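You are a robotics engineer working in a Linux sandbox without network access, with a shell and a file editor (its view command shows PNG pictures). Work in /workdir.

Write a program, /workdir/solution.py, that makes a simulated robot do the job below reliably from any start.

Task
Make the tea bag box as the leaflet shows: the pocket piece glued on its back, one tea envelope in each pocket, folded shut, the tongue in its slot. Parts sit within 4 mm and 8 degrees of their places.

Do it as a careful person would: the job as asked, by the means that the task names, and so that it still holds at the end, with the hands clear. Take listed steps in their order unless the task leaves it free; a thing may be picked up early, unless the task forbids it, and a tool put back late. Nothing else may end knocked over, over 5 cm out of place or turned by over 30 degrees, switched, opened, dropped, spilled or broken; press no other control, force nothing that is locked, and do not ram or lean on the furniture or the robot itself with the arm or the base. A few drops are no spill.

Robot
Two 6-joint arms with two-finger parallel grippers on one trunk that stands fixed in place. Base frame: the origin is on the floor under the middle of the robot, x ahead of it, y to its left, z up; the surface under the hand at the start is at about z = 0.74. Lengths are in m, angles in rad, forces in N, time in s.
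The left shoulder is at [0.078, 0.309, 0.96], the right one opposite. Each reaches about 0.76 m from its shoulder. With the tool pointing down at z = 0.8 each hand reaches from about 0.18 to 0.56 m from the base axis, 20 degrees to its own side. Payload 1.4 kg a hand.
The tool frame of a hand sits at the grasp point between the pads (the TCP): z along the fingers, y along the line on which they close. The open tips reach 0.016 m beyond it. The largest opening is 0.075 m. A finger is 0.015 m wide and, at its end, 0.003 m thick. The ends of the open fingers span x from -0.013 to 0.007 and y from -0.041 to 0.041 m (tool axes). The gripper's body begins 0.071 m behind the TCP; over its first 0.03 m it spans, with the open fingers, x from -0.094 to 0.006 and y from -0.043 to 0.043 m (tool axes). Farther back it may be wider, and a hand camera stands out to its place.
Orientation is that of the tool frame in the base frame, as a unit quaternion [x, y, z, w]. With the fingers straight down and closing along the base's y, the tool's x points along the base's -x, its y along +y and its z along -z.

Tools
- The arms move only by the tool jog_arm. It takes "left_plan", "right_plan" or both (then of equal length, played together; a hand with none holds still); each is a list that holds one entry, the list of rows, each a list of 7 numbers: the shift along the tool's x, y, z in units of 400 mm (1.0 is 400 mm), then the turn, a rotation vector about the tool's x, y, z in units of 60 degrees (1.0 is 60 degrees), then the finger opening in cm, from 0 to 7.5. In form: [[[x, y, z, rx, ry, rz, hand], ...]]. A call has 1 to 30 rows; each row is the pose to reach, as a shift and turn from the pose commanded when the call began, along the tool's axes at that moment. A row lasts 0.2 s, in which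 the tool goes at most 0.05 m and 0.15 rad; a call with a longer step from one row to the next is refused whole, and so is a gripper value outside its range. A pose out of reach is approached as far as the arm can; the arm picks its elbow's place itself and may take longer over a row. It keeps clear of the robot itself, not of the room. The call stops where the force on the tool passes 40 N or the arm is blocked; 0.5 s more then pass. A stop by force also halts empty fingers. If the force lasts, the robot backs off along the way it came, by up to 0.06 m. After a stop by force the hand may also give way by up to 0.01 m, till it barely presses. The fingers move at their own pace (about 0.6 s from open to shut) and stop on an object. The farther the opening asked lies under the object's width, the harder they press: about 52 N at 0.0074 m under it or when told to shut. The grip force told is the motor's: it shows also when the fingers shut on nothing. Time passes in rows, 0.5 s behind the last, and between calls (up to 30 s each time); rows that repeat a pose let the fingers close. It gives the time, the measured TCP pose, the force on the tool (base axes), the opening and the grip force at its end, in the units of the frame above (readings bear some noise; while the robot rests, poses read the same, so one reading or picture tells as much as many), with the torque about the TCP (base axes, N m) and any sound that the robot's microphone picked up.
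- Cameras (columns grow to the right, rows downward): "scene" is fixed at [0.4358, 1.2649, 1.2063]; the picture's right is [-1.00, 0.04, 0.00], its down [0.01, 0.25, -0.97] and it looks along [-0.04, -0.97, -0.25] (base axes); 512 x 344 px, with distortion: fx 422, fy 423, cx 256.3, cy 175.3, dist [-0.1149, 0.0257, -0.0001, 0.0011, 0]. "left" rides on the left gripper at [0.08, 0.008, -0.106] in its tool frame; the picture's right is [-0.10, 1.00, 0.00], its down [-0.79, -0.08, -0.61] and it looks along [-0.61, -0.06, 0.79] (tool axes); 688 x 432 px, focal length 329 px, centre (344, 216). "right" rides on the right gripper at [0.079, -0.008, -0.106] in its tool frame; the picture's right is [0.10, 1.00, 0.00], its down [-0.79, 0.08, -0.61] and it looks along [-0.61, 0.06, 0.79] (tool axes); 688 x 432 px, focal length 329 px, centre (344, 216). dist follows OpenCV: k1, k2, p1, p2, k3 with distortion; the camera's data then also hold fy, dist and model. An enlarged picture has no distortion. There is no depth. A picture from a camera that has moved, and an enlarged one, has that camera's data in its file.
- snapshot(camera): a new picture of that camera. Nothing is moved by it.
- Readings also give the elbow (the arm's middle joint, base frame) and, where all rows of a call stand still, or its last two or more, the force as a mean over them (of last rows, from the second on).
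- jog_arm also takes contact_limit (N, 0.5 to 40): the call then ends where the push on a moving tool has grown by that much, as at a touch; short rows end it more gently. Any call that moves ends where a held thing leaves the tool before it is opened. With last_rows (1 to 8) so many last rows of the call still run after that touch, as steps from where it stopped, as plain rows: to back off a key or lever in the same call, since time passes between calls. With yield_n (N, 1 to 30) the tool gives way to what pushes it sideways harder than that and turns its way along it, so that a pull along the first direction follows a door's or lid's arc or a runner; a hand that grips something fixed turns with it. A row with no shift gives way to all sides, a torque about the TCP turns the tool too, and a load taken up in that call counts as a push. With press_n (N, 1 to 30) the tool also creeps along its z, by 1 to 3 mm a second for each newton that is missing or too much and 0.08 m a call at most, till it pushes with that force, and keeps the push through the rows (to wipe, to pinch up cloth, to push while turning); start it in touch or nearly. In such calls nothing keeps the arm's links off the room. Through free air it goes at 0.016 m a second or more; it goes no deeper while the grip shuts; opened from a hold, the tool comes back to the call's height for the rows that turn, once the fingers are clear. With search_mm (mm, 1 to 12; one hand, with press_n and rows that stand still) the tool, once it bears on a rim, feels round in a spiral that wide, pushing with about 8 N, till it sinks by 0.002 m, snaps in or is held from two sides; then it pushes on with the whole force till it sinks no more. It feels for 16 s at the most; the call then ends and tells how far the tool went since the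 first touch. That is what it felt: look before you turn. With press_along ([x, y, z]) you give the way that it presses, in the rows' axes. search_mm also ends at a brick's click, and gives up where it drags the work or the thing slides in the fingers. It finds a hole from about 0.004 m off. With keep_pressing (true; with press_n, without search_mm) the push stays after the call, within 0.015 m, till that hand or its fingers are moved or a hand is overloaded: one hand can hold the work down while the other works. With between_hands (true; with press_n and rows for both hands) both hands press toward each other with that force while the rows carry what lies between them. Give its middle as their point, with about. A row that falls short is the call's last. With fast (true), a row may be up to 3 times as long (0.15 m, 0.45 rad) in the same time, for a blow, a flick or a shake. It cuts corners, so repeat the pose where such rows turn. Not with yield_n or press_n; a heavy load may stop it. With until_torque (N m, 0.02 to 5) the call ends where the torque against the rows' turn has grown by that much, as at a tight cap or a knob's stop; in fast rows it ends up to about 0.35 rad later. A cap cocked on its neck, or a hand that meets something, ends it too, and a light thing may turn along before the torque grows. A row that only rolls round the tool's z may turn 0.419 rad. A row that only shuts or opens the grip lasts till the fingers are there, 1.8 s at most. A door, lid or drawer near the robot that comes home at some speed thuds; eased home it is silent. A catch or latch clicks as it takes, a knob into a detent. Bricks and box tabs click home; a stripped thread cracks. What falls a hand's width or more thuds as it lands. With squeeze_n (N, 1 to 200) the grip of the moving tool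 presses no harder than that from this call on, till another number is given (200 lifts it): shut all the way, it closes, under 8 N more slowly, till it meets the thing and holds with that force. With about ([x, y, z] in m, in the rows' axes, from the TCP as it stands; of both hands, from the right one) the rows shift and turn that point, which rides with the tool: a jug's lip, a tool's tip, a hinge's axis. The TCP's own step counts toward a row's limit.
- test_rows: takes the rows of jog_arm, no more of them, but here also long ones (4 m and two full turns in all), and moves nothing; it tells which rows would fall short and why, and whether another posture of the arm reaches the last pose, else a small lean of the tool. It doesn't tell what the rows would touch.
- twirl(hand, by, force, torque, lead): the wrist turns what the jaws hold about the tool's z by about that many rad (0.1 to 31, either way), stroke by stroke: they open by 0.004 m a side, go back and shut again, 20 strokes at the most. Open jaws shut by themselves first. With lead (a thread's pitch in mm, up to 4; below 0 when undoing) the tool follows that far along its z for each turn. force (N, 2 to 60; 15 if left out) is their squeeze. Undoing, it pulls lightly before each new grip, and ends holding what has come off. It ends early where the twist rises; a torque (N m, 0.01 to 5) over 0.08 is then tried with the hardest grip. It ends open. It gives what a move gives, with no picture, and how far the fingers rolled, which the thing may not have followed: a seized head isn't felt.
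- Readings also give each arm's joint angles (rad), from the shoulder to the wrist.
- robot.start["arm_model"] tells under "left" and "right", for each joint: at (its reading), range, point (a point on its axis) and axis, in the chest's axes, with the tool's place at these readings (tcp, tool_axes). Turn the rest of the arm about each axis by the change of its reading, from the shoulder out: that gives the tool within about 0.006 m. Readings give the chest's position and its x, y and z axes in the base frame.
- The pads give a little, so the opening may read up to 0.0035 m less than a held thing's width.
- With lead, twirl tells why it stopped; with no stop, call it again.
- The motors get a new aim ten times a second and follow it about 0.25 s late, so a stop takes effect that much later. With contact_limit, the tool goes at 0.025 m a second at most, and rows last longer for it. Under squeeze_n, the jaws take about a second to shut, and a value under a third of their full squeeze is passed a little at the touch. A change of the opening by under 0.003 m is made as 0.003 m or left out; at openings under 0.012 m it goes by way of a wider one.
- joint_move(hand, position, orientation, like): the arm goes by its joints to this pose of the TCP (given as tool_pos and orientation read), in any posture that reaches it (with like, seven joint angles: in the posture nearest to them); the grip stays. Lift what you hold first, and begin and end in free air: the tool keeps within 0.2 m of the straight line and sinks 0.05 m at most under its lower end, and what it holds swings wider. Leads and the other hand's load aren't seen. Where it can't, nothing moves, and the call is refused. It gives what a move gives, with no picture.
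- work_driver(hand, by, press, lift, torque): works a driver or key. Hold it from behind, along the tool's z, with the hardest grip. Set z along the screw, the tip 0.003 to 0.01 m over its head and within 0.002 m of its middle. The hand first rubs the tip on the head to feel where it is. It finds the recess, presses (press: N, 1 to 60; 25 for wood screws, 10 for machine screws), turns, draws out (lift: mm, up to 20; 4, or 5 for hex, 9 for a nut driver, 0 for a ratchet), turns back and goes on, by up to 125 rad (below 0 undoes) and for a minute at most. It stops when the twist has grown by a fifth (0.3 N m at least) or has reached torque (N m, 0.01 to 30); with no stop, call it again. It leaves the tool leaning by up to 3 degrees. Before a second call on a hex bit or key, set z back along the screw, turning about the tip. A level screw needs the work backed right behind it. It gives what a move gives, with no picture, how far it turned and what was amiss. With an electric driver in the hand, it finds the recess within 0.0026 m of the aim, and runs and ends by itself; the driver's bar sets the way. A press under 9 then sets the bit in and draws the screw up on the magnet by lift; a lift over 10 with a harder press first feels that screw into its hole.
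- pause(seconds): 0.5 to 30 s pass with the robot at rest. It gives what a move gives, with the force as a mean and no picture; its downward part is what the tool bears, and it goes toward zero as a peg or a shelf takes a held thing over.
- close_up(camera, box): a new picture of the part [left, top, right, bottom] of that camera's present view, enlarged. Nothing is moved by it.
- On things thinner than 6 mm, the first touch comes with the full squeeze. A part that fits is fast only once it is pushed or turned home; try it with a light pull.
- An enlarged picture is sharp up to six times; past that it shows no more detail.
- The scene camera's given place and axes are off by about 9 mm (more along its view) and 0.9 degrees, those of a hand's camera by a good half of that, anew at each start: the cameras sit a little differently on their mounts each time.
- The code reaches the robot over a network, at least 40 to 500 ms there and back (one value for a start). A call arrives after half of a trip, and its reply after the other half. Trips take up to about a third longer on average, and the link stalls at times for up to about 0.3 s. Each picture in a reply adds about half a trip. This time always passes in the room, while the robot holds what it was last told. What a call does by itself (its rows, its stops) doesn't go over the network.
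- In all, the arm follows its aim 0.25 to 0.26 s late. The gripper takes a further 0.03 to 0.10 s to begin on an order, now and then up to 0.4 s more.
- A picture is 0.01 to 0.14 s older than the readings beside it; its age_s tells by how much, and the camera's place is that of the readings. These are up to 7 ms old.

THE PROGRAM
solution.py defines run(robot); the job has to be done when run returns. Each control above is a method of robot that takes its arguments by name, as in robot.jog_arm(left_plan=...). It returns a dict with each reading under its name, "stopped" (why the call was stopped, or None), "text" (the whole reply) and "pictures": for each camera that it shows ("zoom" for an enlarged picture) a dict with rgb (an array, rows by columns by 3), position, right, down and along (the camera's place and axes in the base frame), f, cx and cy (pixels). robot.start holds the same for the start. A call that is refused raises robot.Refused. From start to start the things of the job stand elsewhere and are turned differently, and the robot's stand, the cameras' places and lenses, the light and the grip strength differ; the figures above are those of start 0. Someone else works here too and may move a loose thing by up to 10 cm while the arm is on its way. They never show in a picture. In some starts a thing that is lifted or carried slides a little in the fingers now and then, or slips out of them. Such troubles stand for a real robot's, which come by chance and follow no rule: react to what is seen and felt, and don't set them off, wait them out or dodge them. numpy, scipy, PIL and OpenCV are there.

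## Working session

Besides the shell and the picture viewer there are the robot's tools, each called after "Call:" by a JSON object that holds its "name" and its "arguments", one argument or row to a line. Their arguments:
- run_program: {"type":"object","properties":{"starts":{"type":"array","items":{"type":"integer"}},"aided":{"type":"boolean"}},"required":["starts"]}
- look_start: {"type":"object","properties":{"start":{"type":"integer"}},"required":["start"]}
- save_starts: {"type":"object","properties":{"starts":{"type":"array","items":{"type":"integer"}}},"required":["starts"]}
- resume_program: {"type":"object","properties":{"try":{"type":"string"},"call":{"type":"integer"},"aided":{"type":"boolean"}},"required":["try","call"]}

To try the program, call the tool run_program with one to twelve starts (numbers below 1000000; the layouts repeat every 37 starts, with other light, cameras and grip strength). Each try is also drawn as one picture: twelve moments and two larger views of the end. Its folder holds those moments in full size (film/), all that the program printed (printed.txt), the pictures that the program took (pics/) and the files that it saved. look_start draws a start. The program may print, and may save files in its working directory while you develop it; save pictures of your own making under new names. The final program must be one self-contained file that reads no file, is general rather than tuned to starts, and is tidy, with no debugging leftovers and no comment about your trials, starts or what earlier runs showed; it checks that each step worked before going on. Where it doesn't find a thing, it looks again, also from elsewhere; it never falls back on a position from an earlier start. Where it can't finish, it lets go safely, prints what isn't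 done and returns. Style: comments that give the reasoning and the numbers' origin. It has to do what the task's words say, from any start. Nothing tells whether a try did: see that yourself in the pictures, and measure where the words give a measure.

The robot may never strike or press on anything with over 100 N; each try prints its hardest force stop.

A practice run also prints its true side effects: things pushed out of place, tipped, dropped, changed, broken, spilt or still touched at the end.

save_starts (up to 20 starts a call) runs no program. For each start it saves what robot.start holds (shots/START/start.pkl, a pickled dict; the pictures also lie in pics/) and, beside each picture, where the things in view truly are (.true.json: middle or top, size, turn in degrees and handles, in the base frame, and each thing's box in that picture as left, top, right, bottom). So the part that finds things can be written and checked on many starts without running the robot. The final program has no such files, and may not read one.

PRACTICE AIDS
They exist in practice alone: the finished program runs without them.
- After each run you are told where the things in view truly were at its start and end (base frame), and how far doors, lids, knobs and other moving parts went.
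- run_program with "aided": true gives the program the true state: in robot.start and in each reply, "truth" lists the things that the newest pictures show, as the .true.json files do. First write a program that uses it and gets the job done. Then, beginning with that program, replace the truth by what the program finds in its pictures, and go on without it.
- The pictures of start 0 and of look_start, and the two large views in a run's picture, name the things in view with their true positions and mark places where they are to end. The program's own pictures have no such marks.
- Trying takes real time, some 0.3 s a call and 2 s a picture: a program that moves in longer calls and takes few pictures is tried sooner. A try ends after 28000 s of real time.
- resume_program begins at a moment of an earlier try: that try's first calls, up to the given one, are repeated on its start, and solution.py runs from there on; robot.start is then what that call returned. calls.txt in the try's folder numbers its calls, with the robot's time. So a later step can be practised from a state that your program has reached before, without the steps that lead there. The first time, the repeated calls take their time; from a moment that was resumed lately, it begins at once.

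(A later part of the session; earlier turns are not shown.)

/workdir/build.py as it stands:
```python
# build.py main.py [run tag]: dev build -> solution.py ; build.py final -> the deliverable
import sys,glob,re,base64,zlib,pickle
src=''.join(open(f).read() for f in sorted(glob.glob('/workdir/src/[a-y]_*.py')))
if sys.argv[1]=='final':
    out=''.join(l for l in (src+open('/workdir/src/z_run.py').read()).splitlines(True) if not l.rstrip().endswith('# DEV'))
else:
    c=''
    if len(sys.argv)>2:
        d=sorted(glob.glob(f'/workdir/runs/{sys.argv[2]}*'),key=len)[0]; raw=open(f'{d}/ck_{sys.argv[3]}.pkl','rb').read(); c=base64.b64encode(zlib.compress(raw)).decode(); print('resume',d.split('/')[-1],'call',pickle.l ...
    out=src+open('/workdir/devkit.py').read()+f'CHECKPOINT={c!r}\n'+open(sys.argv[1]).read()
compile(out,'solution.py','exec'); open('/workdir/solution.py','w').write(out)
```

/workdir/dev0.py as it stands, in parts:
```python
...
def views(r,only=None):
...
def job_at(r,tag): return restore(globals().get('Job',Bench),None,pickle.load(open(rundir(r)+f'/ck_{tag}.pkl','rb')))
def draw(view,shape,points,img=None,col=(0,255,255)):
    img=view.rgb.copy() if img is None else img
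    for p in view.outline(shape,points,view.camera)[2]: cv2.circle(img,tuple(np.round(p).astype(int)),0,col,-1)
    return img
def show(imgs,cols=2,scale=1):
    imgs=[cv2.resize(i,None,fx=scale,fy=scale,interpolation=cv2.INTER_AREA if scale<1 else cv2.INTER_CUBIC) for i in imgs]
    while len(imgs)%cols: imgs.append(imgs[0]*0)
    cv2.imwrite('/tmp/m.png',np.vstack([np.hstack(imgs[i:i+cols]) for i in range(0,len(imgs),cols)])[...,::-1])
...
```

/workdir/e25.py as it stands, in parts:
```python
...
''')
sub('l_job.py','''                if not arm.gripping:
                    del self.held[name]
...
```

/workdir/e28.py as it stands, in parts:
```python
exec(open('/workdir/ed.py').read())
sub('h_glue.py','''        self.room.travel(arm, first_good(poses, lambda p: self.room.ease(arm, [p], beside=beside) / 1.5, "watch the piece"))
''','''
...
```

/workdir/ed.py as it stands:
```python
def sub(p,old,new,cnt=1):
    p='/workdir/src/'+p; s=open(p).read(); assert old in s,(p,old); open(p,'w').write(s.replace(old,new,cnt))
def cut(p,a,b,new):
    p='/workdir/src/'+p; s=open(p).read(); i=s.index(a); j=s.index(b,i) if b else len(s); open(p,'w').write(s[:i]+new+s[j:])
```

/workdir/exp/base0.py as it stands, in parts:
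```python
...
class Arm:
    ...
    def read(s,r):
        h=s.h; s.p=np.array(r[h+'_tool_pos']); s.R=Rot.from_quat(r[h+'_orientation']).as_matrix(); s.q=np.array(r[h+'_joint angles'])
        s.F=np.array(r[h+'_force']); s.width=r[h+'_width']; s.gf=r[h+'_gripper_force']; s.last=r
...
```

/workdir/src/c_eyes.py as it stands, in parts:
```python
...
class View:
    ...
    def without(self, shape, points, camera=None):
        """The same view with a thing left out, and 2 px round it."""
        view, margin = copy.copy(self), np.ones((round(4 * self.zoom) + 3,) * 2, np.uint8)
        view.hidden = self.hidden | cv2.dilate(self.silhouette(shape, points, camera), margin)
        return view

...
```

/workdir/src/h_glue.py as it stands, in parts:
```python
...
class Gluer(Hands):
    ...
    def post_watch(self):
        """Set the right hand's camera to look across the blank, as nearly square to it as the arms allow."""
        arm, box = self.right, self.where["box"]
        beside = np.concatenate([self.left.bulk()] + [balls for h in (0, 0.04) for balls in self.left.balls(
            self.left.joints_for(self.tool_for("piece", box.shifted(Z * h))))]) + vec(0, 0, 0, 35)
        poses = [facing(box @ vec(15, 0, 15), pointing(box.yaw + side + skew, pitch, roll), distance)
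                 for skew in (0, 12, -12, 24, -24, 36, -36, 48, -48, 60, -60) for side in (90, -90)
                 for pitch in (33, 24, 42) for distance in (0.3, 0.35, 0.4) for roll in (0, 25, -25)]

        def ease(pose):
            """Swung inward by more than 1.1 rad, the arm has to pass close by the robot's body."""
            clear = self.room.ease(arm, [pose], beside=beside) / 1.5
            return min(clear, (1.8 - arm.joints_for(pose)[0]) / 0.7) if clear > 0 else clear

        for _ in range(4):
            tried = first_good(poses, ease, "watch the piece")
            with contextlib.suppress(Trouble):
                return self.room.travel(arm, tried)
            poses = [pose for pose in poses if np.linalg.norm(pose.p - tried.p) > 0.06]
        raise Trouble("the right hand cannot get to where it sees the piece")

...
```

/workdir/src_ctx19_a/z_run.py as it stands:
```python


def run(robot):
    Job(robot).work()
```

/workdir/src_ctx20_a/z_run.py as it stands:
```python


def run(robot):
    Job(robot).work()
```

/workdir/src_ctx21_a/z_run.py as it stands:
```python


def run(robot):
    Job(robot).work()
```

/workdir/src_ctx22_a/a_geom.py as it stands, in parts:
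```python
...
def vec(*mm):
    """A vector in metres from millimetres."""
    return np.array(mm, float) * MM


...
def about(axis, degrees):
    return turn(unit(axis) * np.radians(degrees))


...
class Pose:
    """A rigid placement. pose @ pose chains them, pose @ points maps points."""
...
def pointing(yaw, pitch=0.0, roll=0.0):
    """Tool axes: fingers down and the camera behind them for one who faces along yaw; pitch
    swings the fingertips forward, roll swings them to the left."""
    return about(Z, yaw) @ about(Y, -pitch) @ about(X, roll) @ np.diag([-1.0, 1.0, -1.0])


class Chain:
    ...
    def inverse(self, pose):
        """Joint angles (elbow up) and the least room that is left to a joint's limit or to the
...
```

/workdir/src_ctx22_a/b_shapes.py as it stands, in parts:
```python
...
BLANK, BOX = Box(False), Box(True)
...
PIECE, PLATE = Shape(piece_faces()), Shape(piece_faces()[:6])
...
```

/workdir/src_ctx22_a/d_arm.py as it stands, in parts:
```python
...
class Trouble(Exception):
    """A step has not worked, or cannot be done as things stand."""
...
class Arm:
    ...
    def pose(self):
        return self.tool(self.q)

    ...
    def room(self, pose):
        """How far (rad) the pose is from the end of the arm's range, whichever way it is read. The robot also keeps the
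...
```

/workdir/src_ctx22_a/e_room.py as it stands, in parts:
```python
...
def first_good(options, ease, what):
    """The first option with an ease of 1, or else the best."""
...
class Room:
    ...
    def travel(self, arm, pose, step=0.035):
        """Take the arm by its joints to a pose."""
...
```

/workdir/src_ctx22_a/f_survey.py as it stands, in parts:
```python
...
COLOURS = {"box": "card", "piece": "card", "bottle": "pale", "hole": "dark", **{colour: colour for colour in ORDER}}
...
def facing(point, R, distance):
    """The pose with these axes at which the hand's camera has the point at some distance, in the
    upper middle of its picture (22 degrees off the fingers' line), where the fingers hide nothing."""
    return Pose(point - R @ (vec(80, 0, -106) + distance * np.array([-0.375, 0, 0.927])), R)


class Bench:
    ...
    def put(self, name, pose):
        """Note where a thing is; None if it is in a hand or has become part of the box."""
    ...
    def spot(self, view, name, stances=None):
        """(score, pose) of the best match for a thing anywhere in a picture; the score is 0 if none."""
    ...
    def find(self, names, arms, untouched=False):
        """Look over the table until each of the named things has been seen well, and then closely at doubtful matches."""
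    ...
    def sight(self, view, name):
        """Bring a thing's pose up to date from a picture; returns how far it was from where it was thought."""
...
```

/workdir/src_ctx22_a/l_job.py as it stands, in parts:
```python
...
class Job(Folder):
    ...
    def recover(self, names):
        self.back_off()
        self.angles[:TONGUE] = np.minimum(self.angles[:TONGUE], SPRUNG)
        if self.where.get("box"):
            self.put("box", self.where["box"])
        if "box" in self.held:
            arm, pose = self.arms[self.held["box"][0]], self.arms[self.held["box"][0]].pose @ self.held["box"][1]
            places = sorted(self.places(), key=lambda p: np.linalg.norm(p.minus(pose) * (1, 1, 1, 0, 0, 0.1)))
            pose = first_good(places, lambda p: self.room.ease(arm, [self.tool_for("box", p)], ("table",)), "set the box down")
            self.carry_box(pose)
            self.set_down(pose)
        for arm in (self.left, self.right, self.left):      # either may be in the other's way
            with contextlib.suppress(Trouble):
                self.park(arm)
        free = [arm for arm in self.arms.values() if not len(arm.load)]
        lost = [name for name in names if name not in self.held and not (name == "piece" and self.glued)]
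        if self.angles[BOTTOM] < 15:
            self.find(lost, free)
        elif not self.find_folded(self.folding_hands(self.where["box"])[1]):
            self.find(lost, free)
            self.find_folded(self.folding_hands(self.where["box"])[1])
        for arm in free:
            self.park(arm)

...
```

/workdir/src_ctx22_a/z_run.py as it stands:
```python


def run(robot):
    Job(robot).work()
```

```bash
cd /workdir && cat > e29.py <<'E'
exec(open('/workdir/ed.py').read())
cut('h_glue.py','''        poses = [facing(box @ vec(15, 0, 15)''','''        raise Trouble("the right hand cannot get to''','''        options = [(skew, facing(box @ vec(15, 0, 15), pointing(box.yaw + side + skew, pitch, roll), distance))
                   for skew in (0, 12, -12, 24, -24, 36, -36, 48, -48, 60, -60) for side in (90, -90)
                   for pitch in (33, 24, 42) for distance in (0.3, 0.35, 0.4) for roll in (0, 25, -25)]
        # Swung inward by more than 1 rad, the arm has to pass close by the robot's body.
        poses = [pose for _, pose in sorted(options, key=lambda o: abs(o[0]) + 40 * max(0, arm.chain.inverse(o[1])[0][0] - 1))]
        for _ in range(4):
            tried = first_good(poses, lambda p: self.room.ease(arm, [p], beside=beside) / 1.5, "watch the piece")
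            with contextlib.suppress(Trouble):
                return self.room.travel(arm, tried)
            poses = [pose for pose in poses if np.linalg.norm(pose.p - tried.p) > 0.06]
''')
E
cat ed.py; python3 e29.py; grep -n "def post_watch" -A22 src/h_glue.py | tail -16; grep -v -E "dab|drop|dots|home" runs/132_start27/out.txt | awk '{n=substr($1,2)+0} n>=153 && n<=160 || n>=275 && n<=315' | cut -c1-170 | head -40; sed -n 100,250p src/f_survey.py
```

```text
def sub(p,old,new,cnt=1):
    p='/workdir/src/'+p; s=open(p).read(); assert old in s,(p,old); open(p,'w').write(s.replace(old,new,cnt))
def cut(p,a,b,new):
    p='/workdir/src/'+p; s=open(p).read(); i=s.index(a); j=s.index(b,i) if b else len(s); open(p,'w').write(s[:i]+new+s[j:])
258-                   for pitch in (33, 24, 42) for distance in (0.3, 0.35, 0.4) for roll in (0, 25, -25)]
259-        # Swung inward by more than 1 rad, the arm has to pass close by the robot's body.
260-        poses = [pose for _, pose in sorted(options, key=lambda o: abs(o[0]) + 40 * max(0, arm.chain.inverse(o[1])[0][0] - 1))]
261-        for _ in range(4):
262-            tried = first_good(poses, lambda p: self.room.ease(arm, [p], beside=beside) / 1.5, "watch the piece")
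263-            with contextlib.suppress(Trouble):
264-                return self.room.travel(arm, tried)
265-            poses = [pose for pose in poses if np.linalg.norm(pose.p - tried.p) > 0.06]
266-        raise Trouble("the right hand cannot get to where it sees the piece")
267-
268-    def gauge_across(self, piece):
269-        """The piece's pose on the blank, put right by the right hand's camera, which has both in one picture. It
270-        shows the very ways in which the piece can slide between the pads: along the blank, up, and tilting."""
271-        def placed(u, w, tilt, roll=0.0):
272-            return piece.nudged(np.array((u, 0, w, roll, tilt, 0)))
273-
#153 t225   held piece 0.8741 ([-53.8  -0.5  33.8] mm, [125.4  -0.7 128.6] deg) [-2.31 -0.54 1.34] [ 0.15 2.59 -0.6 ]
#158 t234   sight piece 0.6574 ([403.2 -50.9 739.9] mm, [   0.    -0.  -157.3] deg) [134.4 -5.29 -0.05]
#158 t234 DONE lay the pocket piece ready box=[348.  55. 741.]/22.0/0 piece=[273. -30. 758.]/-41.0/0 envelope=[ 425. -219.  782.]/-86.0/90 envelope=[ 245. -230.  782.]/-8
#158 t234 == checkpoint s2
#158 t234   ease look at the bottle 3.0072
#278 t356   sight piece 0.0 ([403.2 -50.9 740. ] mm, [  -0.    -0.  -157.3] deg) [0. 0. 0.05]
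#278 t356 TROUBLE set the pocket piece on the back the piece is not where it was box=[348.  55. 741.]/22.0/0 piece=[273. -30. 758.]/-41.0/0 envelope=[ 425. -219.  782.]/-
#291 t375   spot left box 0.1072 ([313.7  51.7 734.3] mm, [   0.6    1.3 -102.9] deg)
#291 t375   spot left piece 0.0 None
#294 t379   spot right box 0.1072 ([313.7  51.7 734.3] mm, [   0.6    1.3 -102.9] deg)
#294 t379   spot right piece 0.0 None
#297 t382   spot left box 0.7162 ([355.   55.4 744. ] mm, [  0.4   0.4 -67.2] deg)
#297 t382   spot left piece 0.3966 ([361.9  38.1 750.7] mm, [  0.8  -1.  -67.3] deg)
#300 t387   spot right box 0.7162 ([355.   55.4 744. ] mm, [  0.4   0.4 -67.2] deg)
#300 t387   spot right piece 0.3966 ([361.9  38.1 750.7] mm, [  0.8  -1.  -67.3] deg)
#303 t391   spot left box 0.9774 ([352.2  56.1 743.6] mm, [  0.5   0.4 -67.3] deg)
#303 t391   spot left piece 0.5199 ([333.9  97.5 744.5] mm, [  1.   -0.4 -67.9] deg)
#306 t395   spot right piece 0.5199 ([333.9  97.5 744.5] mm, [  1.   -0.4 -67.9] deg)
#309 t400   spot left piece 0.5199 ([333.9  97.5 744.5] mm, [  1.   -0.4 -67.9] deg)
#312 t405   spot right piece 0.8181 ([405.  -67.6 717. ] mm, [ -1.7  -1.2 114.1] deg)
#315 t412   ease take the piece 0.15
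#315 t412 TROUBLE set the pocket piece on the back no room to take the piece box=[348.  55. 741.]/22.0/0 piece=[273. -30. 758.]/-41.0/0 envelope=[ 425. -219.  782.]/-86.0
        if name == "bottle":
            return "piece" in self.where and 0.06 < np.linalg.norm((p - self.where["piece"].p)[:2]) < 0.25 and -0.1 < dx < 0.2 and 0.14 < dy < 0.42
        return abs(dx) < 0.2 and 0.13 < (dy if name == "piece" else -dy) < 0.42

    def spot(self, view, name, stances=None):
        """(score, pose) of the best match for a thing anywhere in a picture; the score is 0 if none."""
        colour, best = COLOURS[name], (0.0, None)
        mask = view.mask(colour)
        if name == "box":                              # it may reach up to the leaflet, whose drawings have its colour
            mask = not_amid(mask, view.mask("white"))
        if name == "box" or name in ORDER:             # white labels and the flap's white lining
            mask |= view.mask("white") & cv2.dilate(mask, np.ones((15, 15), np.uint8))
        for _, stance in stances or STANCES[name]:
            shape, points = self.model(name, stance)
            turns = [0] if name in ("bottle", "hole") else range(0, 180 if name in ORDER else 360, 10)
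            tried = []
            for overlap, pose in search(view, shape, points, mask, [stance], turns, lambda p: self.plausible(name, p)):
                if overlap < 0.4 or len(tried) == 4:
                    break
                if any(np.linalg.norm(pose.minus(p) * (20, 20, 20, 1, 1, 1)) < 0.6 for p in tried):
                    continue
                tried.append(pose)
                pose, share = locate([view], shape, colour, pose, ROUGHLY_ON_TABLE, points=points)
                if name != "box" or self.right_way_round(view, pose):
                    score = share * min(1, overlap / 0.7) * min(1, 0.2 + view.shown(pose @ points))
                    best = max(best, (score, pose), key=lambda entry: entry[0])
        return best

    def right_way_round(self, view, pose):
        """The blank's two ends look much alike in outline, but the flap's inside is mostly white."""
        lining = np.array([(u, v, 0) for u in range(-110, -90, 2) for v in range(-30, 31, 2)]) * MM
        lining = pose @ panel_frames(self.angles)[FLAP + 1] @ lining
        white = sample(view.mask("white"), view.pixels(lining), 0).mean()
        return white > 0.2 * max(view.shown(lining), 0.4) or (self.glued and view.shown(lining) < 0.4)

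    def survey_poses(self, arm):
        """Views of the whole table from high up, the likeliest first."""
        side = np.sign(arm.chain.base[1])
        return [Pose((x, side * y, z), pointing(side * yaw, pitch)) for x, y, z, yaw, pitch in (
            (0.28, 0.17, 0.98, 0, 0), (0.34, 0.27, 1.0, 0, 10), (0.25, 0.26, 1.0, -40, -5),
            (0.36, 0.15, 1.0, 35, 5), (0.4, 0.2, 1.02, -20, 20))]

    def find(self, names, arms, untouched=False):
        """Look over the table until each of the named things has been seen well, and then closely at doubtful matches."""
        best = {name: (0.0, None) for name in names}

        def examine(view):
            for name in [name for name in names if best[name][0] < 0.85]:
                best[name] = max(best[name], self.spot(view, name, STANCES[name][:1] if untouched else None), key=lambda entry: entry[0])
                note("  spot", view.arm.hand, name, *best[name])  # DEV
                if best[name][0] > 0.3:
                    self.put(name, best[name][1])

        for k, arm in itertools.product(range(5), arms):
            if any(score < 0.7 for score, _ in best.values()):
                with contextlib.suppress(Trouble):
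                    self.room.travel(arm, self.survey_poses(arm)[k])
                    examine(self.look(arm))
        for name, arm in itertools.product(names, arms):
            if 0.3 < best[name][0] < 0.6:
                with contextlib.suppress(Trouble):
                    examine(self.close_look(arm, name))
        for name, (score, _) in best.items():
            if score <= 0.45:
                raise Trouble(f"the {name} is not to be seen")

    def sight(self, view, name):
        """Bring a thing's pose up to date from a picture; returns how far it was from where it was thought."""
        def fitted(near, spread=ON_TABLE):
            shape, points = self.model(name, near)
            pose, share = locate([view], shape, COLOURS[name], self.stance(name, near)[1], spread, points=points)
            if name == "bottle":        # its pale outline is lost in shade and before the leaflet; its green band is not
                share += locate([view], BAND, "green", Pose(pose.p, about(Z, heading(pose.p - view.camera.p))), UNMOVED, FINE)[1] / 3
            return pose, share

        before = self.where[name]
        pose, share = fitted(before)
        for u in (-30, 30, -60, 60) if name == "box" else ():
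            if share < 0.9:             # its long sides fit even if it has been moved along them
                other, fits = fitted(before @ Pose(vec(u, 0, 0)))
                if fits > max(share + 0.1, 0.85):
                    pose, share = other, fits
        stayed = np.linalg.norm(pose.p - before.p) < 0.008 and share > 0.5
        if stayed or share < 0.7:
            # If it has not been moved, what this picture leaves open is to stay as it was.
            pose, share = max((pose, share - 0.1 * stayed), fitted(before, UNMOVED), key=lambda entry: entry[1])
        if not stayed and share < 0.7:
            score, found = self.spot(view, name)
            if score > max(share, 0.5):
                pose, share = fitted(found)
        note("  sight", name, share, pose, pose.minus(before)[:3] / MM)  # DEV
        if share < 0.5:
            raise Trouble(f"the {name} is not where it was")
        self.put(name, pose)
        points = self.model(name, pose)[1]
        return np.linalg.norm(self.where[name] @ points - before @ points, axis=1).mean()

    def close_look(self, arm, name):
        """A picture of a thing from close by."""
        points = self.where[name] @ self.model(name, self.where[name])[1]
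        middle, beside = (points.min(0) + points.max(0)) / 2, self.room.beside(arm)
        ahead = heading(middle - arm.chain.base)
        poses = [facing(middle, pointing(ahead + yaw, pitch), distance)
                 for distance in (0.24, 0.28) for yaw in (0, -30, 30, -60, 60) for pitch in (10, 25, 40)]
        self.room.travel(arm, first_good(poses, lambda p: self.room.ease(arm, [p], beside=beside) / 1.5, f"look at the {name}"))
        return self.look(arm)

    def find_bottle(self):
        """The bottle is pale and hard to pick out from afar, so it is first looked at where it should be."""
        self.put("bottle", self.where["bottle"] or self.where["hole"])
        try:
            self.sight(self.close_look(self.left, "bottle"), "bottle")
        except Trouble:
            self.find(["bottle"], [self.left])

    def survey(self):
        """Raise the hands, find the blank, calibrate on it, and then find everything else."""
        for arm in self.arms.values():
            arm.opening = 7.5
            arm.go(arm.pose.shifted(Z * np.clip(0.95 - arm.pose.p[2], 0.001, 0.15)))
        self.find(["box"], [self.left, self.right])
        # Until they have been seen, the things on the boards are given all the space they can be in.
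        x, y, _ = self.where["box"].p
        self.room.blocks.update({"left side": block(Pose(), [(0.2, y + 0.11, 0.7), (1.0, 0.8, 0.87)]),
                                 "right side": block(Pose(), [(0.2, y - 0.11, 0.7), (1.0, -0.8, 0.82)]),
                                 "middle": block(Pose(), [(0.2, -0.8, 0.7), (1.0, 0.8, 0.76)]),
                                 "leaflet": block(Pose((x + 0.17, y, TABLE), about(Y, 25)), [(0, -0.4, 0), (0.3, 0.4, 0.3)])})
        self.calibrate()
        self.find(["piece"], [self.left], True)
        self.put("bottle", Pose((*(self.where["piece"] @ vec(0, 0, -124.6))[:2], BOARD_TOP + 0.012)))      # behind the piece
        self.find_bottle()
        self.find(ORDER, [self.right], True)
        del self.room.blocks["right side"], self.room.blocks["middle"]
        self.note_boards()

    def note_boards(self):
        """The boards (300 x 120 mm) lie under their things. The leaflet's stand (420 mm wide, leaning
        back) and the tea things are behind and beside them; all of that space is left alone."""
        where, blocks = self.where, self.room.blocks
        bottle, far, near = where["bottle"].p, where["green"].p, where["yellow"].p
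        glue = Pose((*bottle[:2], TABLE), about(Z, heading(bottle - where["piece"] @ vec(0, 0, 18))))
        rack = Pose((*(far + near)[:2] / 2, TABLE), about(Z, heading(far - near)))
        blocks["holder"] = block(glue, [vec(-22, -22, 0), vec(22, 22, 50)])
        glue = glue @ Pose(vec(-85, 0, 0))
        blocks["glue board"], blocks["rack"] = block(glue, BOARD.points), block(rack, BOARD.points)
        for u in (-90, 0, 90):
            blocks[f"bars {u}"] = block(rack, [vec(u - 10, -36, 0), vec(u + 10, 36, 26)])
        x, y = (glue.p + rack.p)[:2] / 2
        blocks["leaflet"] = block(Pose((x + 0.17, y - 0.07, TABLE), about(Y, 25)), [(0, -0.25, 0), (0.3, 0.25, 0.3)])
        blocks["far side"] = block(Pose(), [(x + 0.23, -0.7, 0.7), (1.0, 0.8, 0.9)])
        blocks["left side"] = block(Pose(), [(0.2, glue.p[1] + 0.13, 0.7), (1.0, 0.8, 0.80)])
```

```bash
cd /workdir && cat > t1.py <<'E'
exec(open('/workdir/dev0.py').read())
job=job_at('132_start27','s2'); V=views('132_start27',[158,303,306,312])
ims=[]
for k,v in V.items():
    im=draw(v,BLANK,job.where['box']@BLANK.points); 
    im=draw(v,PIECE,Pose(vec(268.8,-45.6,740),about(Z,-130.2))@PIECE.points,im,(0,255,0)); ims.append(im)
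show(ims,2,1)
E
python3 t1.py; sed -n 18,85p src/f_survey.py; grep -n "^def search" -A42 src/c_eyes.py | cut -d- -f2-
```

```text
BLANK_ENDS = [np.array([(u, v, 0) for v in range(-30, 31, 10)]) * MM for u in (-116, FRONT_END)]
BLANK_MARKS = np.array([(u, v, 0) for u in (-116, 25, FRONT_END) for v in (-40, 40)]) * MM


def facing(point, R, distance):
    """The pose with these axes at which the hand's camera has the point at some distance, in the
    upper middle of its picture (22 degrees off the fingers' line), where the fingers hide nothing."""
    return Pose(point - R @ (vec(80, 0, -106) + distance * np.array([-0.375, 0, 0.927])), R)


class Bench:
    """The two arms, the room, and where each thing was last seen."""

    def __init__(self, robot):
        self.robot = robot
        self.arms = {hand: Arm(robot, hand) for hand in ("left", "right")}
        self.left, self.right = self.arms["left"], self.arms["right"]
        self.room = Room(self.arms)
        self.where = {}
        self.angles = FLAT.copy()       # the creases' angles, degrees
        self.glued = False
        self.edge = None                # the x of the table's near edge

    def stance(self, name, pose):
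        """The shape that a thing shows in a pose, and the pose set exactly upright or flat."""
        shape, stance = max(STANCES[name], key=lambda entry: entry[1].R[2] @ pose.R[2])
        return shape, Pose((*pose.p[:2], stance.p[2]), about(Z, heading(pose.R[:, 1]) - 90) @ stance.R)

    def model(self, name, pose):
        """The shape that a thing shows in a pose, and its points."""
        if name == "box":
            shape = BOX if self.glued else BLANK
            return shape, shape.folded(self.angles)
        shape = self.stance(name, pose)[0]
        return shape, shape.points

    def put(self, name, pose):
        """Note where a thing is; None if it is in a hand or has become part of the box."""
        if name in ORDER and pose is not None and pose.R[0, 2] > 0.5:
            pose = pose @ Pose(R=about(X, 180))         # in the rack, the labels face the robot
        self.where[name] = pose
        self.room.blocks.pop(name, None)
        if pose is not None:
            self.room.blocks[name] = block(pose, self.model(name, pose)[1])

    def screened(self, view):
        """A view with the other arm left out."""
        other = self.room.other(view.arm)
        corners = np.array([(x, y, z) for x in (-1, 1) for y in (-1, 1) for z in (-1, 1)]) * 0.85
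        for ball in other.balls(other.q)[0]:
            view.hide(ball[:3] + corners * ball[3])
        near = np.sign((other.pose.inv() @ view.camera.p)[1])
        for side in (near,) if len(other.load) else (1, -1):      # the far finger is behind what the hand holds
            view.hide(other.pose @ finger_points(side, other.width), None, 4)
        return view

    def look(self, arm):
        return self.screened(arm.look())

    def enlarge(self, view, points, camera=None):
        """A close-up of some points of a view, at most six times enlarged."""
        size, pixels = np.array(view.hidden.shape[::-1]), view.pixels(points, camera)
        half = size / 2 * np.clip(np.max((np.ptp(pixels, axis=0) + 16) / size), 1 / 6, 1)
        middle = np.clip((pixels.min(0) + pixels.max(0)) / 2, half, size - half)
        reply = self.robot.close_up(camera=view.arm.hand, box=[int(n) for n in np.r_[middle - half, middle + half]])
        return self.screened(View(view.arm, reply["pictures"]["zoom"], view))

315:def search(view, shape, points, mask, stances, turns, allowed):
    """Candidates [(overlap, pose)], best first, for a thing that may be at any allowed place, in one
    of the stances (poses at the right height) and turned in any way. Each blob of the mask is
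    compared with the model's silhouette, in a picture of a quarter the size."""
    camera, scale = view.camera, 0.25
    mask, hidden = (cv2.resize(m.astype(np.float32), None, fx=scale, fy=scale, interpolation=cv2.INTER_AREA) > 0.3
                    for m in (mask, view.hidden))
    count, labels = cv2.connectedComponents(cv2.morphologyEx(mask.astype(np.uint8), cv2.MORPH_CLOSE, np.ones((3, 3), np.uint8)))
    middle, found = (points.min(0) + points.max(0)) / 2, []

    def centre_of(region, z):
        rows, columns = np.nonzero(region)
        return view.on_level((np.array([columns.mean(), rows.mean()]) + 0.5) / scale - 0.5, z)

    for k in range(1, count):
        blob = np.zeros(mask.shape, np.uint8)       # filled, since labels and glue make holes in it
        cv2.fillConvexPoly(blob, cv2.convexHull(cv2.findNonZero((labels == k).astype(np.uint8))), 1)
        blob = (blob > 0) & ~hidden
        for stance in stances if blob.sum() > 15 else []:
            z = (stance @ middle)[2]
            target = centre_of(blob, z)
            for angle in turns if allowed(target) else []:
                pose = Pose(R=about(Z, angle)) @ stance
                pose = pose.shifted(target - pose @ middle)
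                for last in [False] * 4 + [True]:
                    drawn = (view.silhouette(shape, pose @ points, camera, scale) > 0) & ~hidden
                    if not drawn.any():
                        break
                    if last:
                        found.append((np.sum(drawn & (mask | blob)) / np.sum(drawn | blob), pose))
                    else:
                        pose = pose.shifted(target - centre_of(drawn, z))
    return sorted(found, key=lambda entry: -entry[0])
```

View /tmp/m.png

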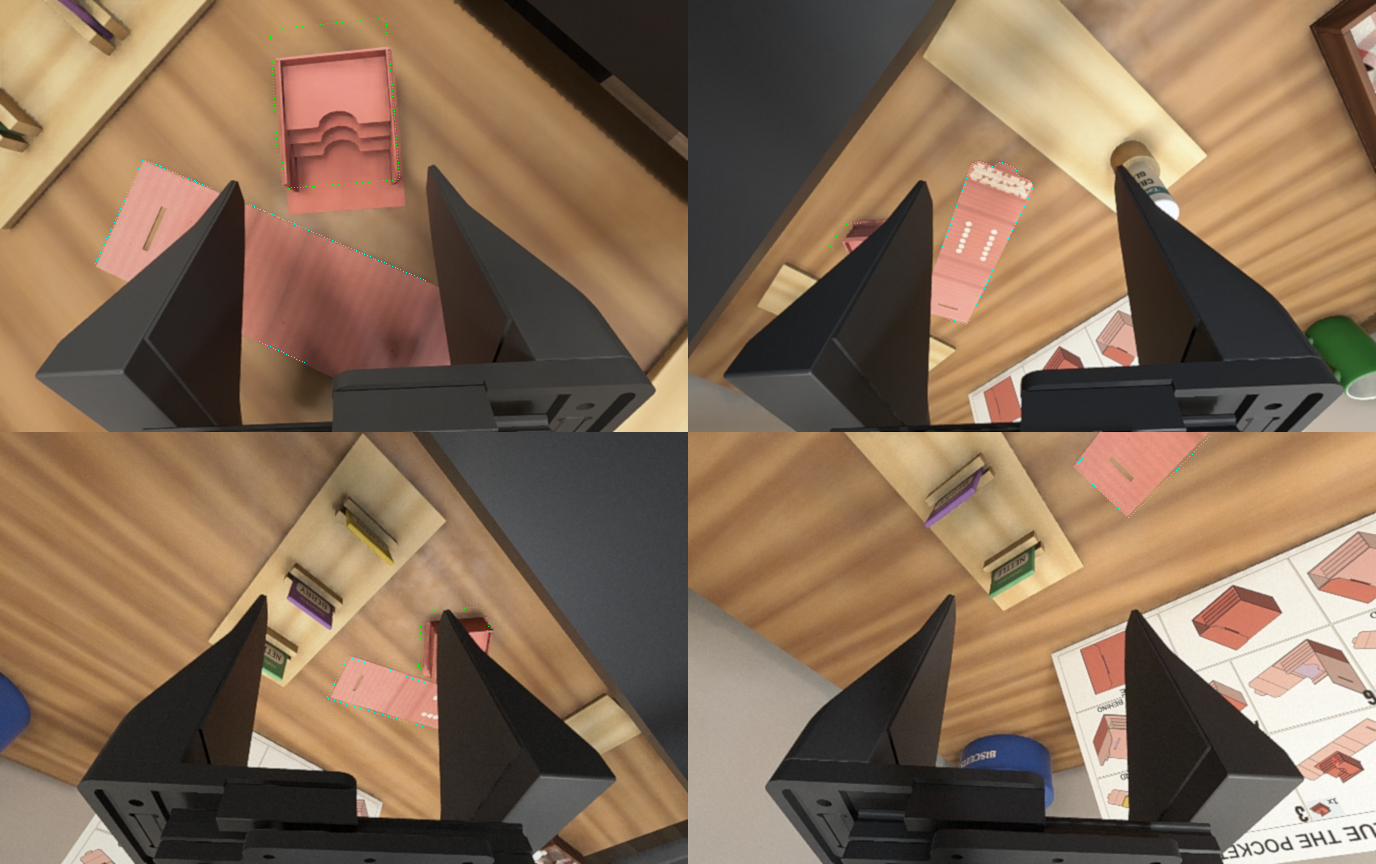

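```bash
cd /workdir && cat > e30.py <<'E'
exec(open('/workdir/ed.py').read())
sub('f_survey.py','''        colour, best = COLOURS[name], (0.0, None)
        mask = view.mask(colour)
''','''        colour, best = COLOURS[name], (0.0, None)
        if name == "piece":                            # an end of the blank would pass for it
            view = view.without(BLANK, self.where["box"] @ (BLANK.points * (1.03, 1.1, 1)))
        mask = view.mask(colour)
''')
sub('f_survey.py','''        for u in (-30, 30, -60, 60) if name == "box" else ():
''','''        for u in {"box": (-30, 30, -60, 60), "piece": (-15, 15) if before.R[2, 2] > 0.7 else ()}.get(name, ()):
''')
sub('l_job.py','''            self.find(lost, free)
        elif''','''            for name in lost:
                self.find([name], free)
        elif''')
E
python3 e30.py; cat > t1.py <<'E'
exec(open('/workdir/dev0.py').read())
job=job_at('132_start27','s2'); V=views('132_start27',[158,291,294,297,300,303,306,309,312])
job.put('piece',Pose(vec(268.8,-45.6,740),about(Z,-130.2))); job.sight(V[158],'piece')
for k,v in V.items(): print(k,*job.spot(v,'piece'))
E
python3 t1.py; grep -n "def find_folded" -A30 src/k_fold.py | cut -d- -f2- | head -5; ./f 132_start62 14 | cut -c1-200; grep -n "def shut" -A40 src/k_fold.py | cut -d- -f2-
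```

```text
  sight piece 1.0 ([278.8 -30.3 741.2] mm, [  -0.1    0.3 -130.1] deg) [10.04 15.29 1.15]
158 0.9895833333333334 ([278.8 -30.3 741.1] mm, [  -0.     0.7 -130.2] deg)
291 0.9801324503311258 ([278.9 -30.3 740.5] mm, [   0.2   -0.1 -130.2] deg)
294 0.9572649572649573 ([277.1 -31.8 739.6] mm, [  -0.6   -0.1 -130.4] deg)
297 0.07941326530612246 ([291.5  10.1 792.6] mm, [-1.1 90.   1.1] deg)
300 0.09885225885225887 ([311.6 -54.4 792.5] mm, [-104.1   37.8  104.1] deg)
303 0.0 None
306 0.37425595238095244 ([274.1 -29.6 741.6] mm, [  -0.3    0.4 -130.2] deg)
309 0.0 None
312 0.0 None
89:    def find_folded(self, arm):
        """After trouble in folding, each wing may be anywhere between raised and folded, so the fit is begun from
        several states of either. False if the box is not where it was."""
        view = self.close_look(arm, "box")
        for wing in (BOTTOM, TOP, BOTTOM):
== 132_start62
1006 wing [ 4. -1. 4.] 0.3032 [ 4. -0. 99.] 0.88 [ 4. -1. 100.] 0.8816    tongue=98.6 flap=-0.6 top=4.7
1031 wing [11. 2. 5.] 0.3349 [10. 4. 92.] 0.7975 [11. 0. 95.] 0.9189    tongue=93.9 flap=0.9 top=11.5
1100 tuck -12.0 9 [-11.28 9.95 8.87] gap 0.0 root -0.0317  tongue=93.9 flap=68.9   top=91.8 [-2. 2.1 1.4]
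1106 tuck -13.0782 9 [-12.35 9.1 8.28] gap 0.0 root -0.0897  tongue=94.5 flap=72.5   top=91.1 [ 1.8 -0.8 0.7]
1111 tuck -14.1486 9 [-15.44 9.78 8.91] gap 2.3 root -3.3188  tongue=96.3 flap=74.7   top=87.0 [ 2. -1.8 -0.4]
1116 tuck -14.1414 5.4 [-14.04 11.83 6.17] gap 1.8 root -1.1838  tongue=98.2 flap=79.7   top=88.4 [-3.2 0.9 1.1]
1121 tuck -13.2387 5.4 [-13.65 12.12 5.03] gap 1.7 root -0.6257  flap=83.8 tongue=98.2   top=88.7 [-2.6 1.5 0.3]
1123 home 0 5.2 [-6.16 11.44 4.07]  flap=87.9 tongue=98.2   top=88.5
1125 home 0.5 4.4 [-6.03 11.03 3.98]  flap=86.5 tongue=98.2   top=88.6
1127 home 1 3.4 [-5.58 11.8 3.18]  flap=86.9 tongue=98.2   top=90.0
1128 !! ['heard: click']
1129 home 2.5 3.4 [-5.08 11.56 2.87]  flap=88.0 tongue=98.2   top=90.3
1135 shut 0.0 0.8198 1    flap=88.3 tongue=98.2 top=91.8
1139 shut 0.0 0.8304 1  flap=88.3 tongue=98.2  top=91.8 
366:    def shut(self):
        if min(self.angles[:TONGUE]) > 80:      # the creases spring back unless the tongue holds them
            return
        self.place_for_folding()
        holder, arm = self.folding_hands(self.where["box"])
        self.fold_front()
        ck(self, "front")  # DEV
        self.bend_tongue()
        ck(self, "bent")  # DEV
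        self.feel_front()
        for _ in range(3):
            self.fold_top()
            ck(self, "over")  # DEV
            if self.tuck() and self.is_shut(arm):
                self.angles = SHUT.copy()
                self.put("box", self.where["box"])
                holder.go(holder.goal.shifted(Z * 0.012), holder.goal.shifted(Z * 0.012) @ back(0.06), step=0.006)
                if self.is_shut(arm):
                    return
                break
            self.angles[TOP:TONGUE] = SPRUNG
        raise Trouble("the tongue has not caught in its slot")
```

```bash
cd /workdir && for d in runs/11[58]_start* runs/132_start*; do w=$(grep -E "^#[0-9]+ t[0-9]+ +wing" $d/out.txt | tail -1 | grep -o "tongue=[0-9.]*"); s=$(grep -E "^#[0-9]+ t[0-9]+ +shut 0" $d/out.txt | tail -1 | grep -oE "(tongue|flap)=[0-9.]*" | sort | tr '\n' ' '); echo "$(basename $d) $w $s"; done | awk 'NF>2' | column -c 200; grep -n "def bend_tongue" src/k_fold.py; sed -n '/def measure_wing/,/def feel_front/p;/def tuck/,/def is_shut/p' src/k_fold.py | head -150
```

```text
219:    def bend_tongue(self):
    def measure_wing(self, arm):
        """From the inner side the tongue stands out against the table. It is small, so it is measured
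        in a close-up, starting from several angles."""
        arm.opening = 2
        arm.go(self.fork(15, 45), step=0.015)
        view, box = self.look(arm), self.where["box"]
        zoom = self.enlarge(view, box @ panel_frames(self.angles)[FLAP + 1] @ np.array([vec(-118, v, 0) for v in (-19, 19)]))
        fits = [locate_box([view, zoom], box, np.r_[self.angles[:TONGUE], guess], UNMOVED, (1, 1, 4, 2, 15)) for guess in (5, 50, 90)]
        box, angles, share = max(fits, key=lambda entry: entry[2])
        note("  wing", *[x for f in fits for x in (np.round(f[1][2:]), f[2])], tr(*HING))  # DEV
        if share < 0.5:
            raise Trouble("the tongue is not to be made out")
        self.angles = np.minimum(angles, 100)       # beyond that the tongue is lost against the flap
        self.put("box", box)

    def crease_tongue(self, arm):
        """It is taken between the fingertips and turned up; then the outer finger wipes it over and presses
        it down to about 160 degrees, from where it springs back to a right angle."""
        def wipe(u, w, lean):
            """The outer finger's inner edge at w, and at u from the crease of the flat flap."""
            return leaning(self.where["box"], vec(CREASES[TONGUE][0] + u, 0, w) + about(Y, lean) @ vec(6, 0, 0), lean)

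        def st(tag): note(tag, tr(*HING), arm.force, ((self.where["box"].inv() @ arm.pose @ TIP) / MM + (116, 0, 0)))  # DEV
        lean = max(-50, self.angles[TOP:].sum() - 90)
        arm.opening = 1.6
        arm.go(self.fork(lean, 40), step=0.015)
        arm.creep(self.fork(lean, 14), step=0.015)
        arm.settle()
        self.measure_creases(self.look(arm), 2)
        arm.creep(self.fork(lean, 1.5), step=0.005)
        arm.fingers(0.3, squeeze_n=200)
        arm.creep(self.fork(22, 1.5), step=0.02)
        # The inner finger feels for the flap on the table, and then keeps just clear of it.
        arm.fingers(1.2)
        arm.creep(wipe(-3.5, 8, 15))
        arm.settle()
        if not arm.press(2, 0.012):
            raise Trouble("the fingertips have not met the flap")
        w = 2 + (self.where["box"].inv() @ arm.pose @ TIP - about(Y, 15) @ vec(6, 0, 0))[2] / MM
        if DEBUG: self.robot.snapshot(camera=arm.hand); st(w)  # DEV
        arm.trim = np.zeros(6)
        arm.creep(wipe(-2, w, 15), wipe(5.5, w, 15), step=0.003)
        arm.settle()
        if DEBUG: self.robot.snapshot(camera=arm.hand); st("over")  # DEV
        arm.creep(wipe(5.5, w, 6), step=0.006)
        arm.settle()
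        arm.press(4, 0.008)
        if DEBUG: self.robot.snapshot(camera=arm.hand); st("pressed")  # DEV
        arm.trim = np.zeros(6)
        arm.go(wipe(-4, w + 4, 10), wipe(-6, 25, 12), step=0.005)
        self.angles[TOP:] = 5, 0, 90

    def raise_wing(self, arm):
        """By the tongue, so far that it stays at about 13 degrees. The crease's friction keeps the tongue on
        the side it came from, so it is turned to a right angle again as the wing goes back."""
        arm.creep(self.fork(8, 16), step=0.015)
        arm.settle()
        arm.creep(self.fork(8, 2.5))
        arm.fingers(0, squeeze_n=8)
        arm.creep(self.fork(13, 2.5, 15), self.fork(22, 2.5, 38), self.fork(18, 2.5, 15), step=0.01)
        arm.fingers(1.6)
        arm.go(self.fork(18, 15, 15), step=0.008)
        self.angles[TOP:TONGUE] = 13, 1

    def bend_tongue(self):
        """The tongue goes into its slot only if it stays at about a right angle, and the wing has to
        stand so high that a finger gets under it."""
        arm = self.folding_hands(self.where["box"])[1]
        for k in range(9):
            self.measure_wing(arm)
            bent = self.angles[TONGUE] > (85 if k < 6 else 78)
            if bent and self.angles[TOP] > 9:
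                return
            with contextlib.suppress(Trouble):      # the tongue may slip out of the fingers
                (self.raise_wing if bent else self.crease_tongue)(arm)
        raise Trouble("the tongue does not stay bent")

    def sight_slot(self, view, spread):
        slot = self.slot
        sights = [(view, shape, colour, lambda x, shape=shape, camera=view.camera: (slot.nudged(x) @ shape.points, camera))
                  for shape, colour in ((SLIT, "dark"), (OVAL, "white"))]
        x, shares = fit(sights, spread, ROUGH)
        note("  slot", shares, x[:3] @ slot.R / MM, np.degrees(x[5]))  # DEV
        if shares.max() < 0.5:
            raise Trouble("the slot is not to be made out")
        self.slot = slot.nudged(x)

    def feel_front(self):
    def tuck(self):
        """With the fingers 14 mm apart, the rear one presses the flap down and carries it along by friction, and
        the front one is hooked over the tongue. The tongue leaves 2.5 mm of the slot's width free: what shows
        of that tells where its tip is. False if it does not find the slot."""
        arm = self.folding_hands(self.slot)[1]

        def hook(u, w, lean=3):
            """The rear finger's inner edge at u and w."""
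            return leaning(self.slot, vec(u, 0, w) + about(Y, lean) @ vec(7, 0, 0), lean) @ ASIDE

        def step(u, w):
            """Returns the u and w that the finger has got to, the gap and the u of the tongue's root."""
            arm.creep(hook(u, w), step=0.004)
            arm.settle(0.001, 2)
            view = self.look(arm)
            gap, at = self.slot_gap(view), (self.slot.inv() @ arm.pose @ TIP - about(Y, 3) @ vec(7, 0, 0)) / MM
            note("  tuck", u, w, at, "gap", gap, "root", self.flap_edge(view, at[2]), tr(*HING), arm.force)  # DEV
            return at[0], at[2], gap, self.flap_edge(view, at[2])

        def set_upright(at, root):
            """With its root so far back, the tongue has been opened by the near rim. The far rim shuts it again if the
            flap is carried on before it is down. Too much does no harm, since the tongue springs back to square."""
            farthest = at - root + 4
            for _ in range(5):
                if root > 0.4 or at > farthest or arm.clicks > clicks:
                    break
                at, _, _, root = step(at + np.clip(1.4 - root, 1.5, 3.5), 5.3)
            return at

        def find_slot():
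            """The tip is lined up at w = 9, just above the front. At 5.4 it is 2 mm deep in the slot, or it bears on
            the near rim and drops in as it is moved on. From the far rim it is lifted, since dragging it back would
            open the tongue. Returns the finger's u at which the tongue's root is over the slot."""
            u = -12.0
            for _ in range(12):
                at, w, gap, root = step(u, 9)
                if 0.25 < gap < 2.5:
                    u = at + gap - (0.3 if root > -3 else 1)        # a tongue that slants forward needs more room
                    for widest in (2.3, 2.3, 3, 3, 3):
                        at, w, gap, root = step(u, 5.4)
                        if arm.clicks > clicks or w < 6.1 and 0.25 < gap < widest:
                            return at + np.clip(-1 - root, 0, 3) if root > -2.2 else set_upright(at, root)
                        if gap < 0.25:
                            break
                        u = at + gap - 1
                    arm.trim = np.zeros(6)
                    arm.creep(hook(at, 10))
                u = at + (gap - 1.2 if gap > 0.25 else -1.8)
                if u > 2:       # the finger would run off the flap
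                    break

        # The flap is pushed as far as it goes at first, so it is kept high: the tip would drag on the far rim.
        arm.opening, clicks = 1.4, arm.clicks
        arm.creep(hook(-11, 11.5, -26), hook(-10, 11, -12), hook(-10.5, 11, 0), hook(-12, 10.5), step=0.004)
        u = find_slot()
        # The flap is taken down, and forward until the tongue stands upright, but no farther than to the click.
        for du, w in () if u is None else ((0, 5.2), (0.5, 4.4), (1, 3.4), (2.5, 3.4), (4, 3.2), (5.5, 3), (7, 3)):
            if arm.clicks > clicks:
                break
            arm.creep(hook(u + du, w))
            if 1: self.robot.snapshot(camera=arm.hand); note("  home", du, w, self.slot.inv() @ arm.pose @ TIP / MM, tr(*HING))  # DEV
        if u is not None:bash: column: command not found
```

```bash
cd /workdir && for d in runs/11[58]_start* runs/132_start*; do w=$(grep -E "^#[0-9]+ t[0-9]+ +wing" $d/out.txt | tail -1 | grep -o "tongue=[0-9.]*"); s=$(grep -E "^#[0-9]+ t[0-9]+ +shut 0" $d/out.txt | tail -1 | grep -oE "(tongue|flap)=[0-9.]*" | sort | tr '\n' ' '); echo "$(basename $d | sed s/start//) $w $s"; done | awk 'NF>2' | sed 's/tongue=/t/g;s/flap=/f/g' | paste - - - ; sed -n '/        if u is not None:/,/def shut/p' src/k_fold.py
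```

```text
115_79 t90.2 f91.6 t89.6 	115_82 t92.8 f90.5 t90.7 	115_85 t93.7 f91.1 t93.7 
115_86 t87.4 f91.3 t87.4 	115_88 t93.8 f88.8 t95.9 	118_72 t92.5 f86.6 t92.7 
118_73 t92.4 f90.3 t90.4 	118_83 t92.3 f91.6 t92.3 	118_84 t92.5 f92.4 t90.4 
118_89 t92.2 f92.5 t91.7 	118_90 t90.8 f92.2 t72.5 	118_91 t92.4 f93.6 t92.4 
118_92 t80.6 f91.7 t73.8 	118_93 t89.7 f91.9 t77.8 	132_120 t91.6 f93.4 t93.7 
132_20 t91.8 f88.4 t92.7 	132_24 t93.6 f89.3 t93.7 	132_26 t92.3 f90.5 t87.7 
132_28 t89.5 f90.8 t89.5 	132_58 t94.5 f90.9 t94.5 	132_59 t92.3 f91.6 t86.7 
132_62 t93.9 f88.3 t98.2 	132_66 t91.6 f92.6 t89.8 	
        if u is not None:
            arm.press(4 if arm.clicks > clicks else 10, 0.006)
        arm.go(arm.goal.shifted(Z * 0.04), step=0.005)
        return u is not None

    def is_shut(self, arm):
        """Whether the flap stays down over the slot's edge, by its white print."""
        view = self.look(arm)
        share = max(locate([view], PRINT, "white", self.slot @ Pose(vec(u, 0, 1.5)), (0.004, 0.004, 0.001, 0.01, 0.01, 0.04))[1]
                    for u in (-12, -6, 0, 6, 12))       # the light box follows the fingers a little as they let go
        note("  shut", 0.0, share, arm.clicks, tr(*HING))  # DEV
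        return share > 0.5

    def shut(self):
```

```bash
cd /workdir
python3 build.py final && python3 -c "import ast;ast.parse(open('solution.py').read())" && wc solution.py && grep -n -E "DEV|note\(\"|ck\(|truth|DEBUG" solution.py | head; python3 -m pyflakes solution.py 2>&1 | head; cp solution.py final_v2.py
```

```text
  2533  17830 140464 solution.py
298:        logs = np.log(np.dstack([smooth[..., ::2], np.ones_like(self.hidden)]) / smooth[..., 1:2])
831:def block(pose, points):
858:        self.blocks = {"plate": block(Pose(), [(-0.3, -0.45, 0.7), (0.16, 0.45, 0.87)])}
1017:            self.room.blocks[name] = block(pose, self.model(name, pose)[1])
1178:        self.room.blocks.update({"left side": block(Pose(), [(0.2, y + 0.11, 0.7), (1.0, 0.8, 0.87)]),
1179:                                 "right side": block(Pose(), [(0.2, y - 0.11, 0.7), (1.0, -0.8, 0.82)]),
1180:                                 "middle": block(Pose(), [(0.2, -0.8, 0.7), (1.0, 0.8, 0.76)]),
1181:                                 "leaflet": block(Pose((x + 0.17, y, TABLE), about(Y, 25)), [(0, -0.4, 0), (0.3, 0.4, 0.3)])})
1197:        blocks["holder"] = block(glue, [vec(-22, -22, 0), vec(22, 22, 50)])
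1199:        blocks["glue board"], blocks["rack"] = block(glue, BOARD.points), block(rack, BOARD.points)
python3.13: No module named pyflakes
```

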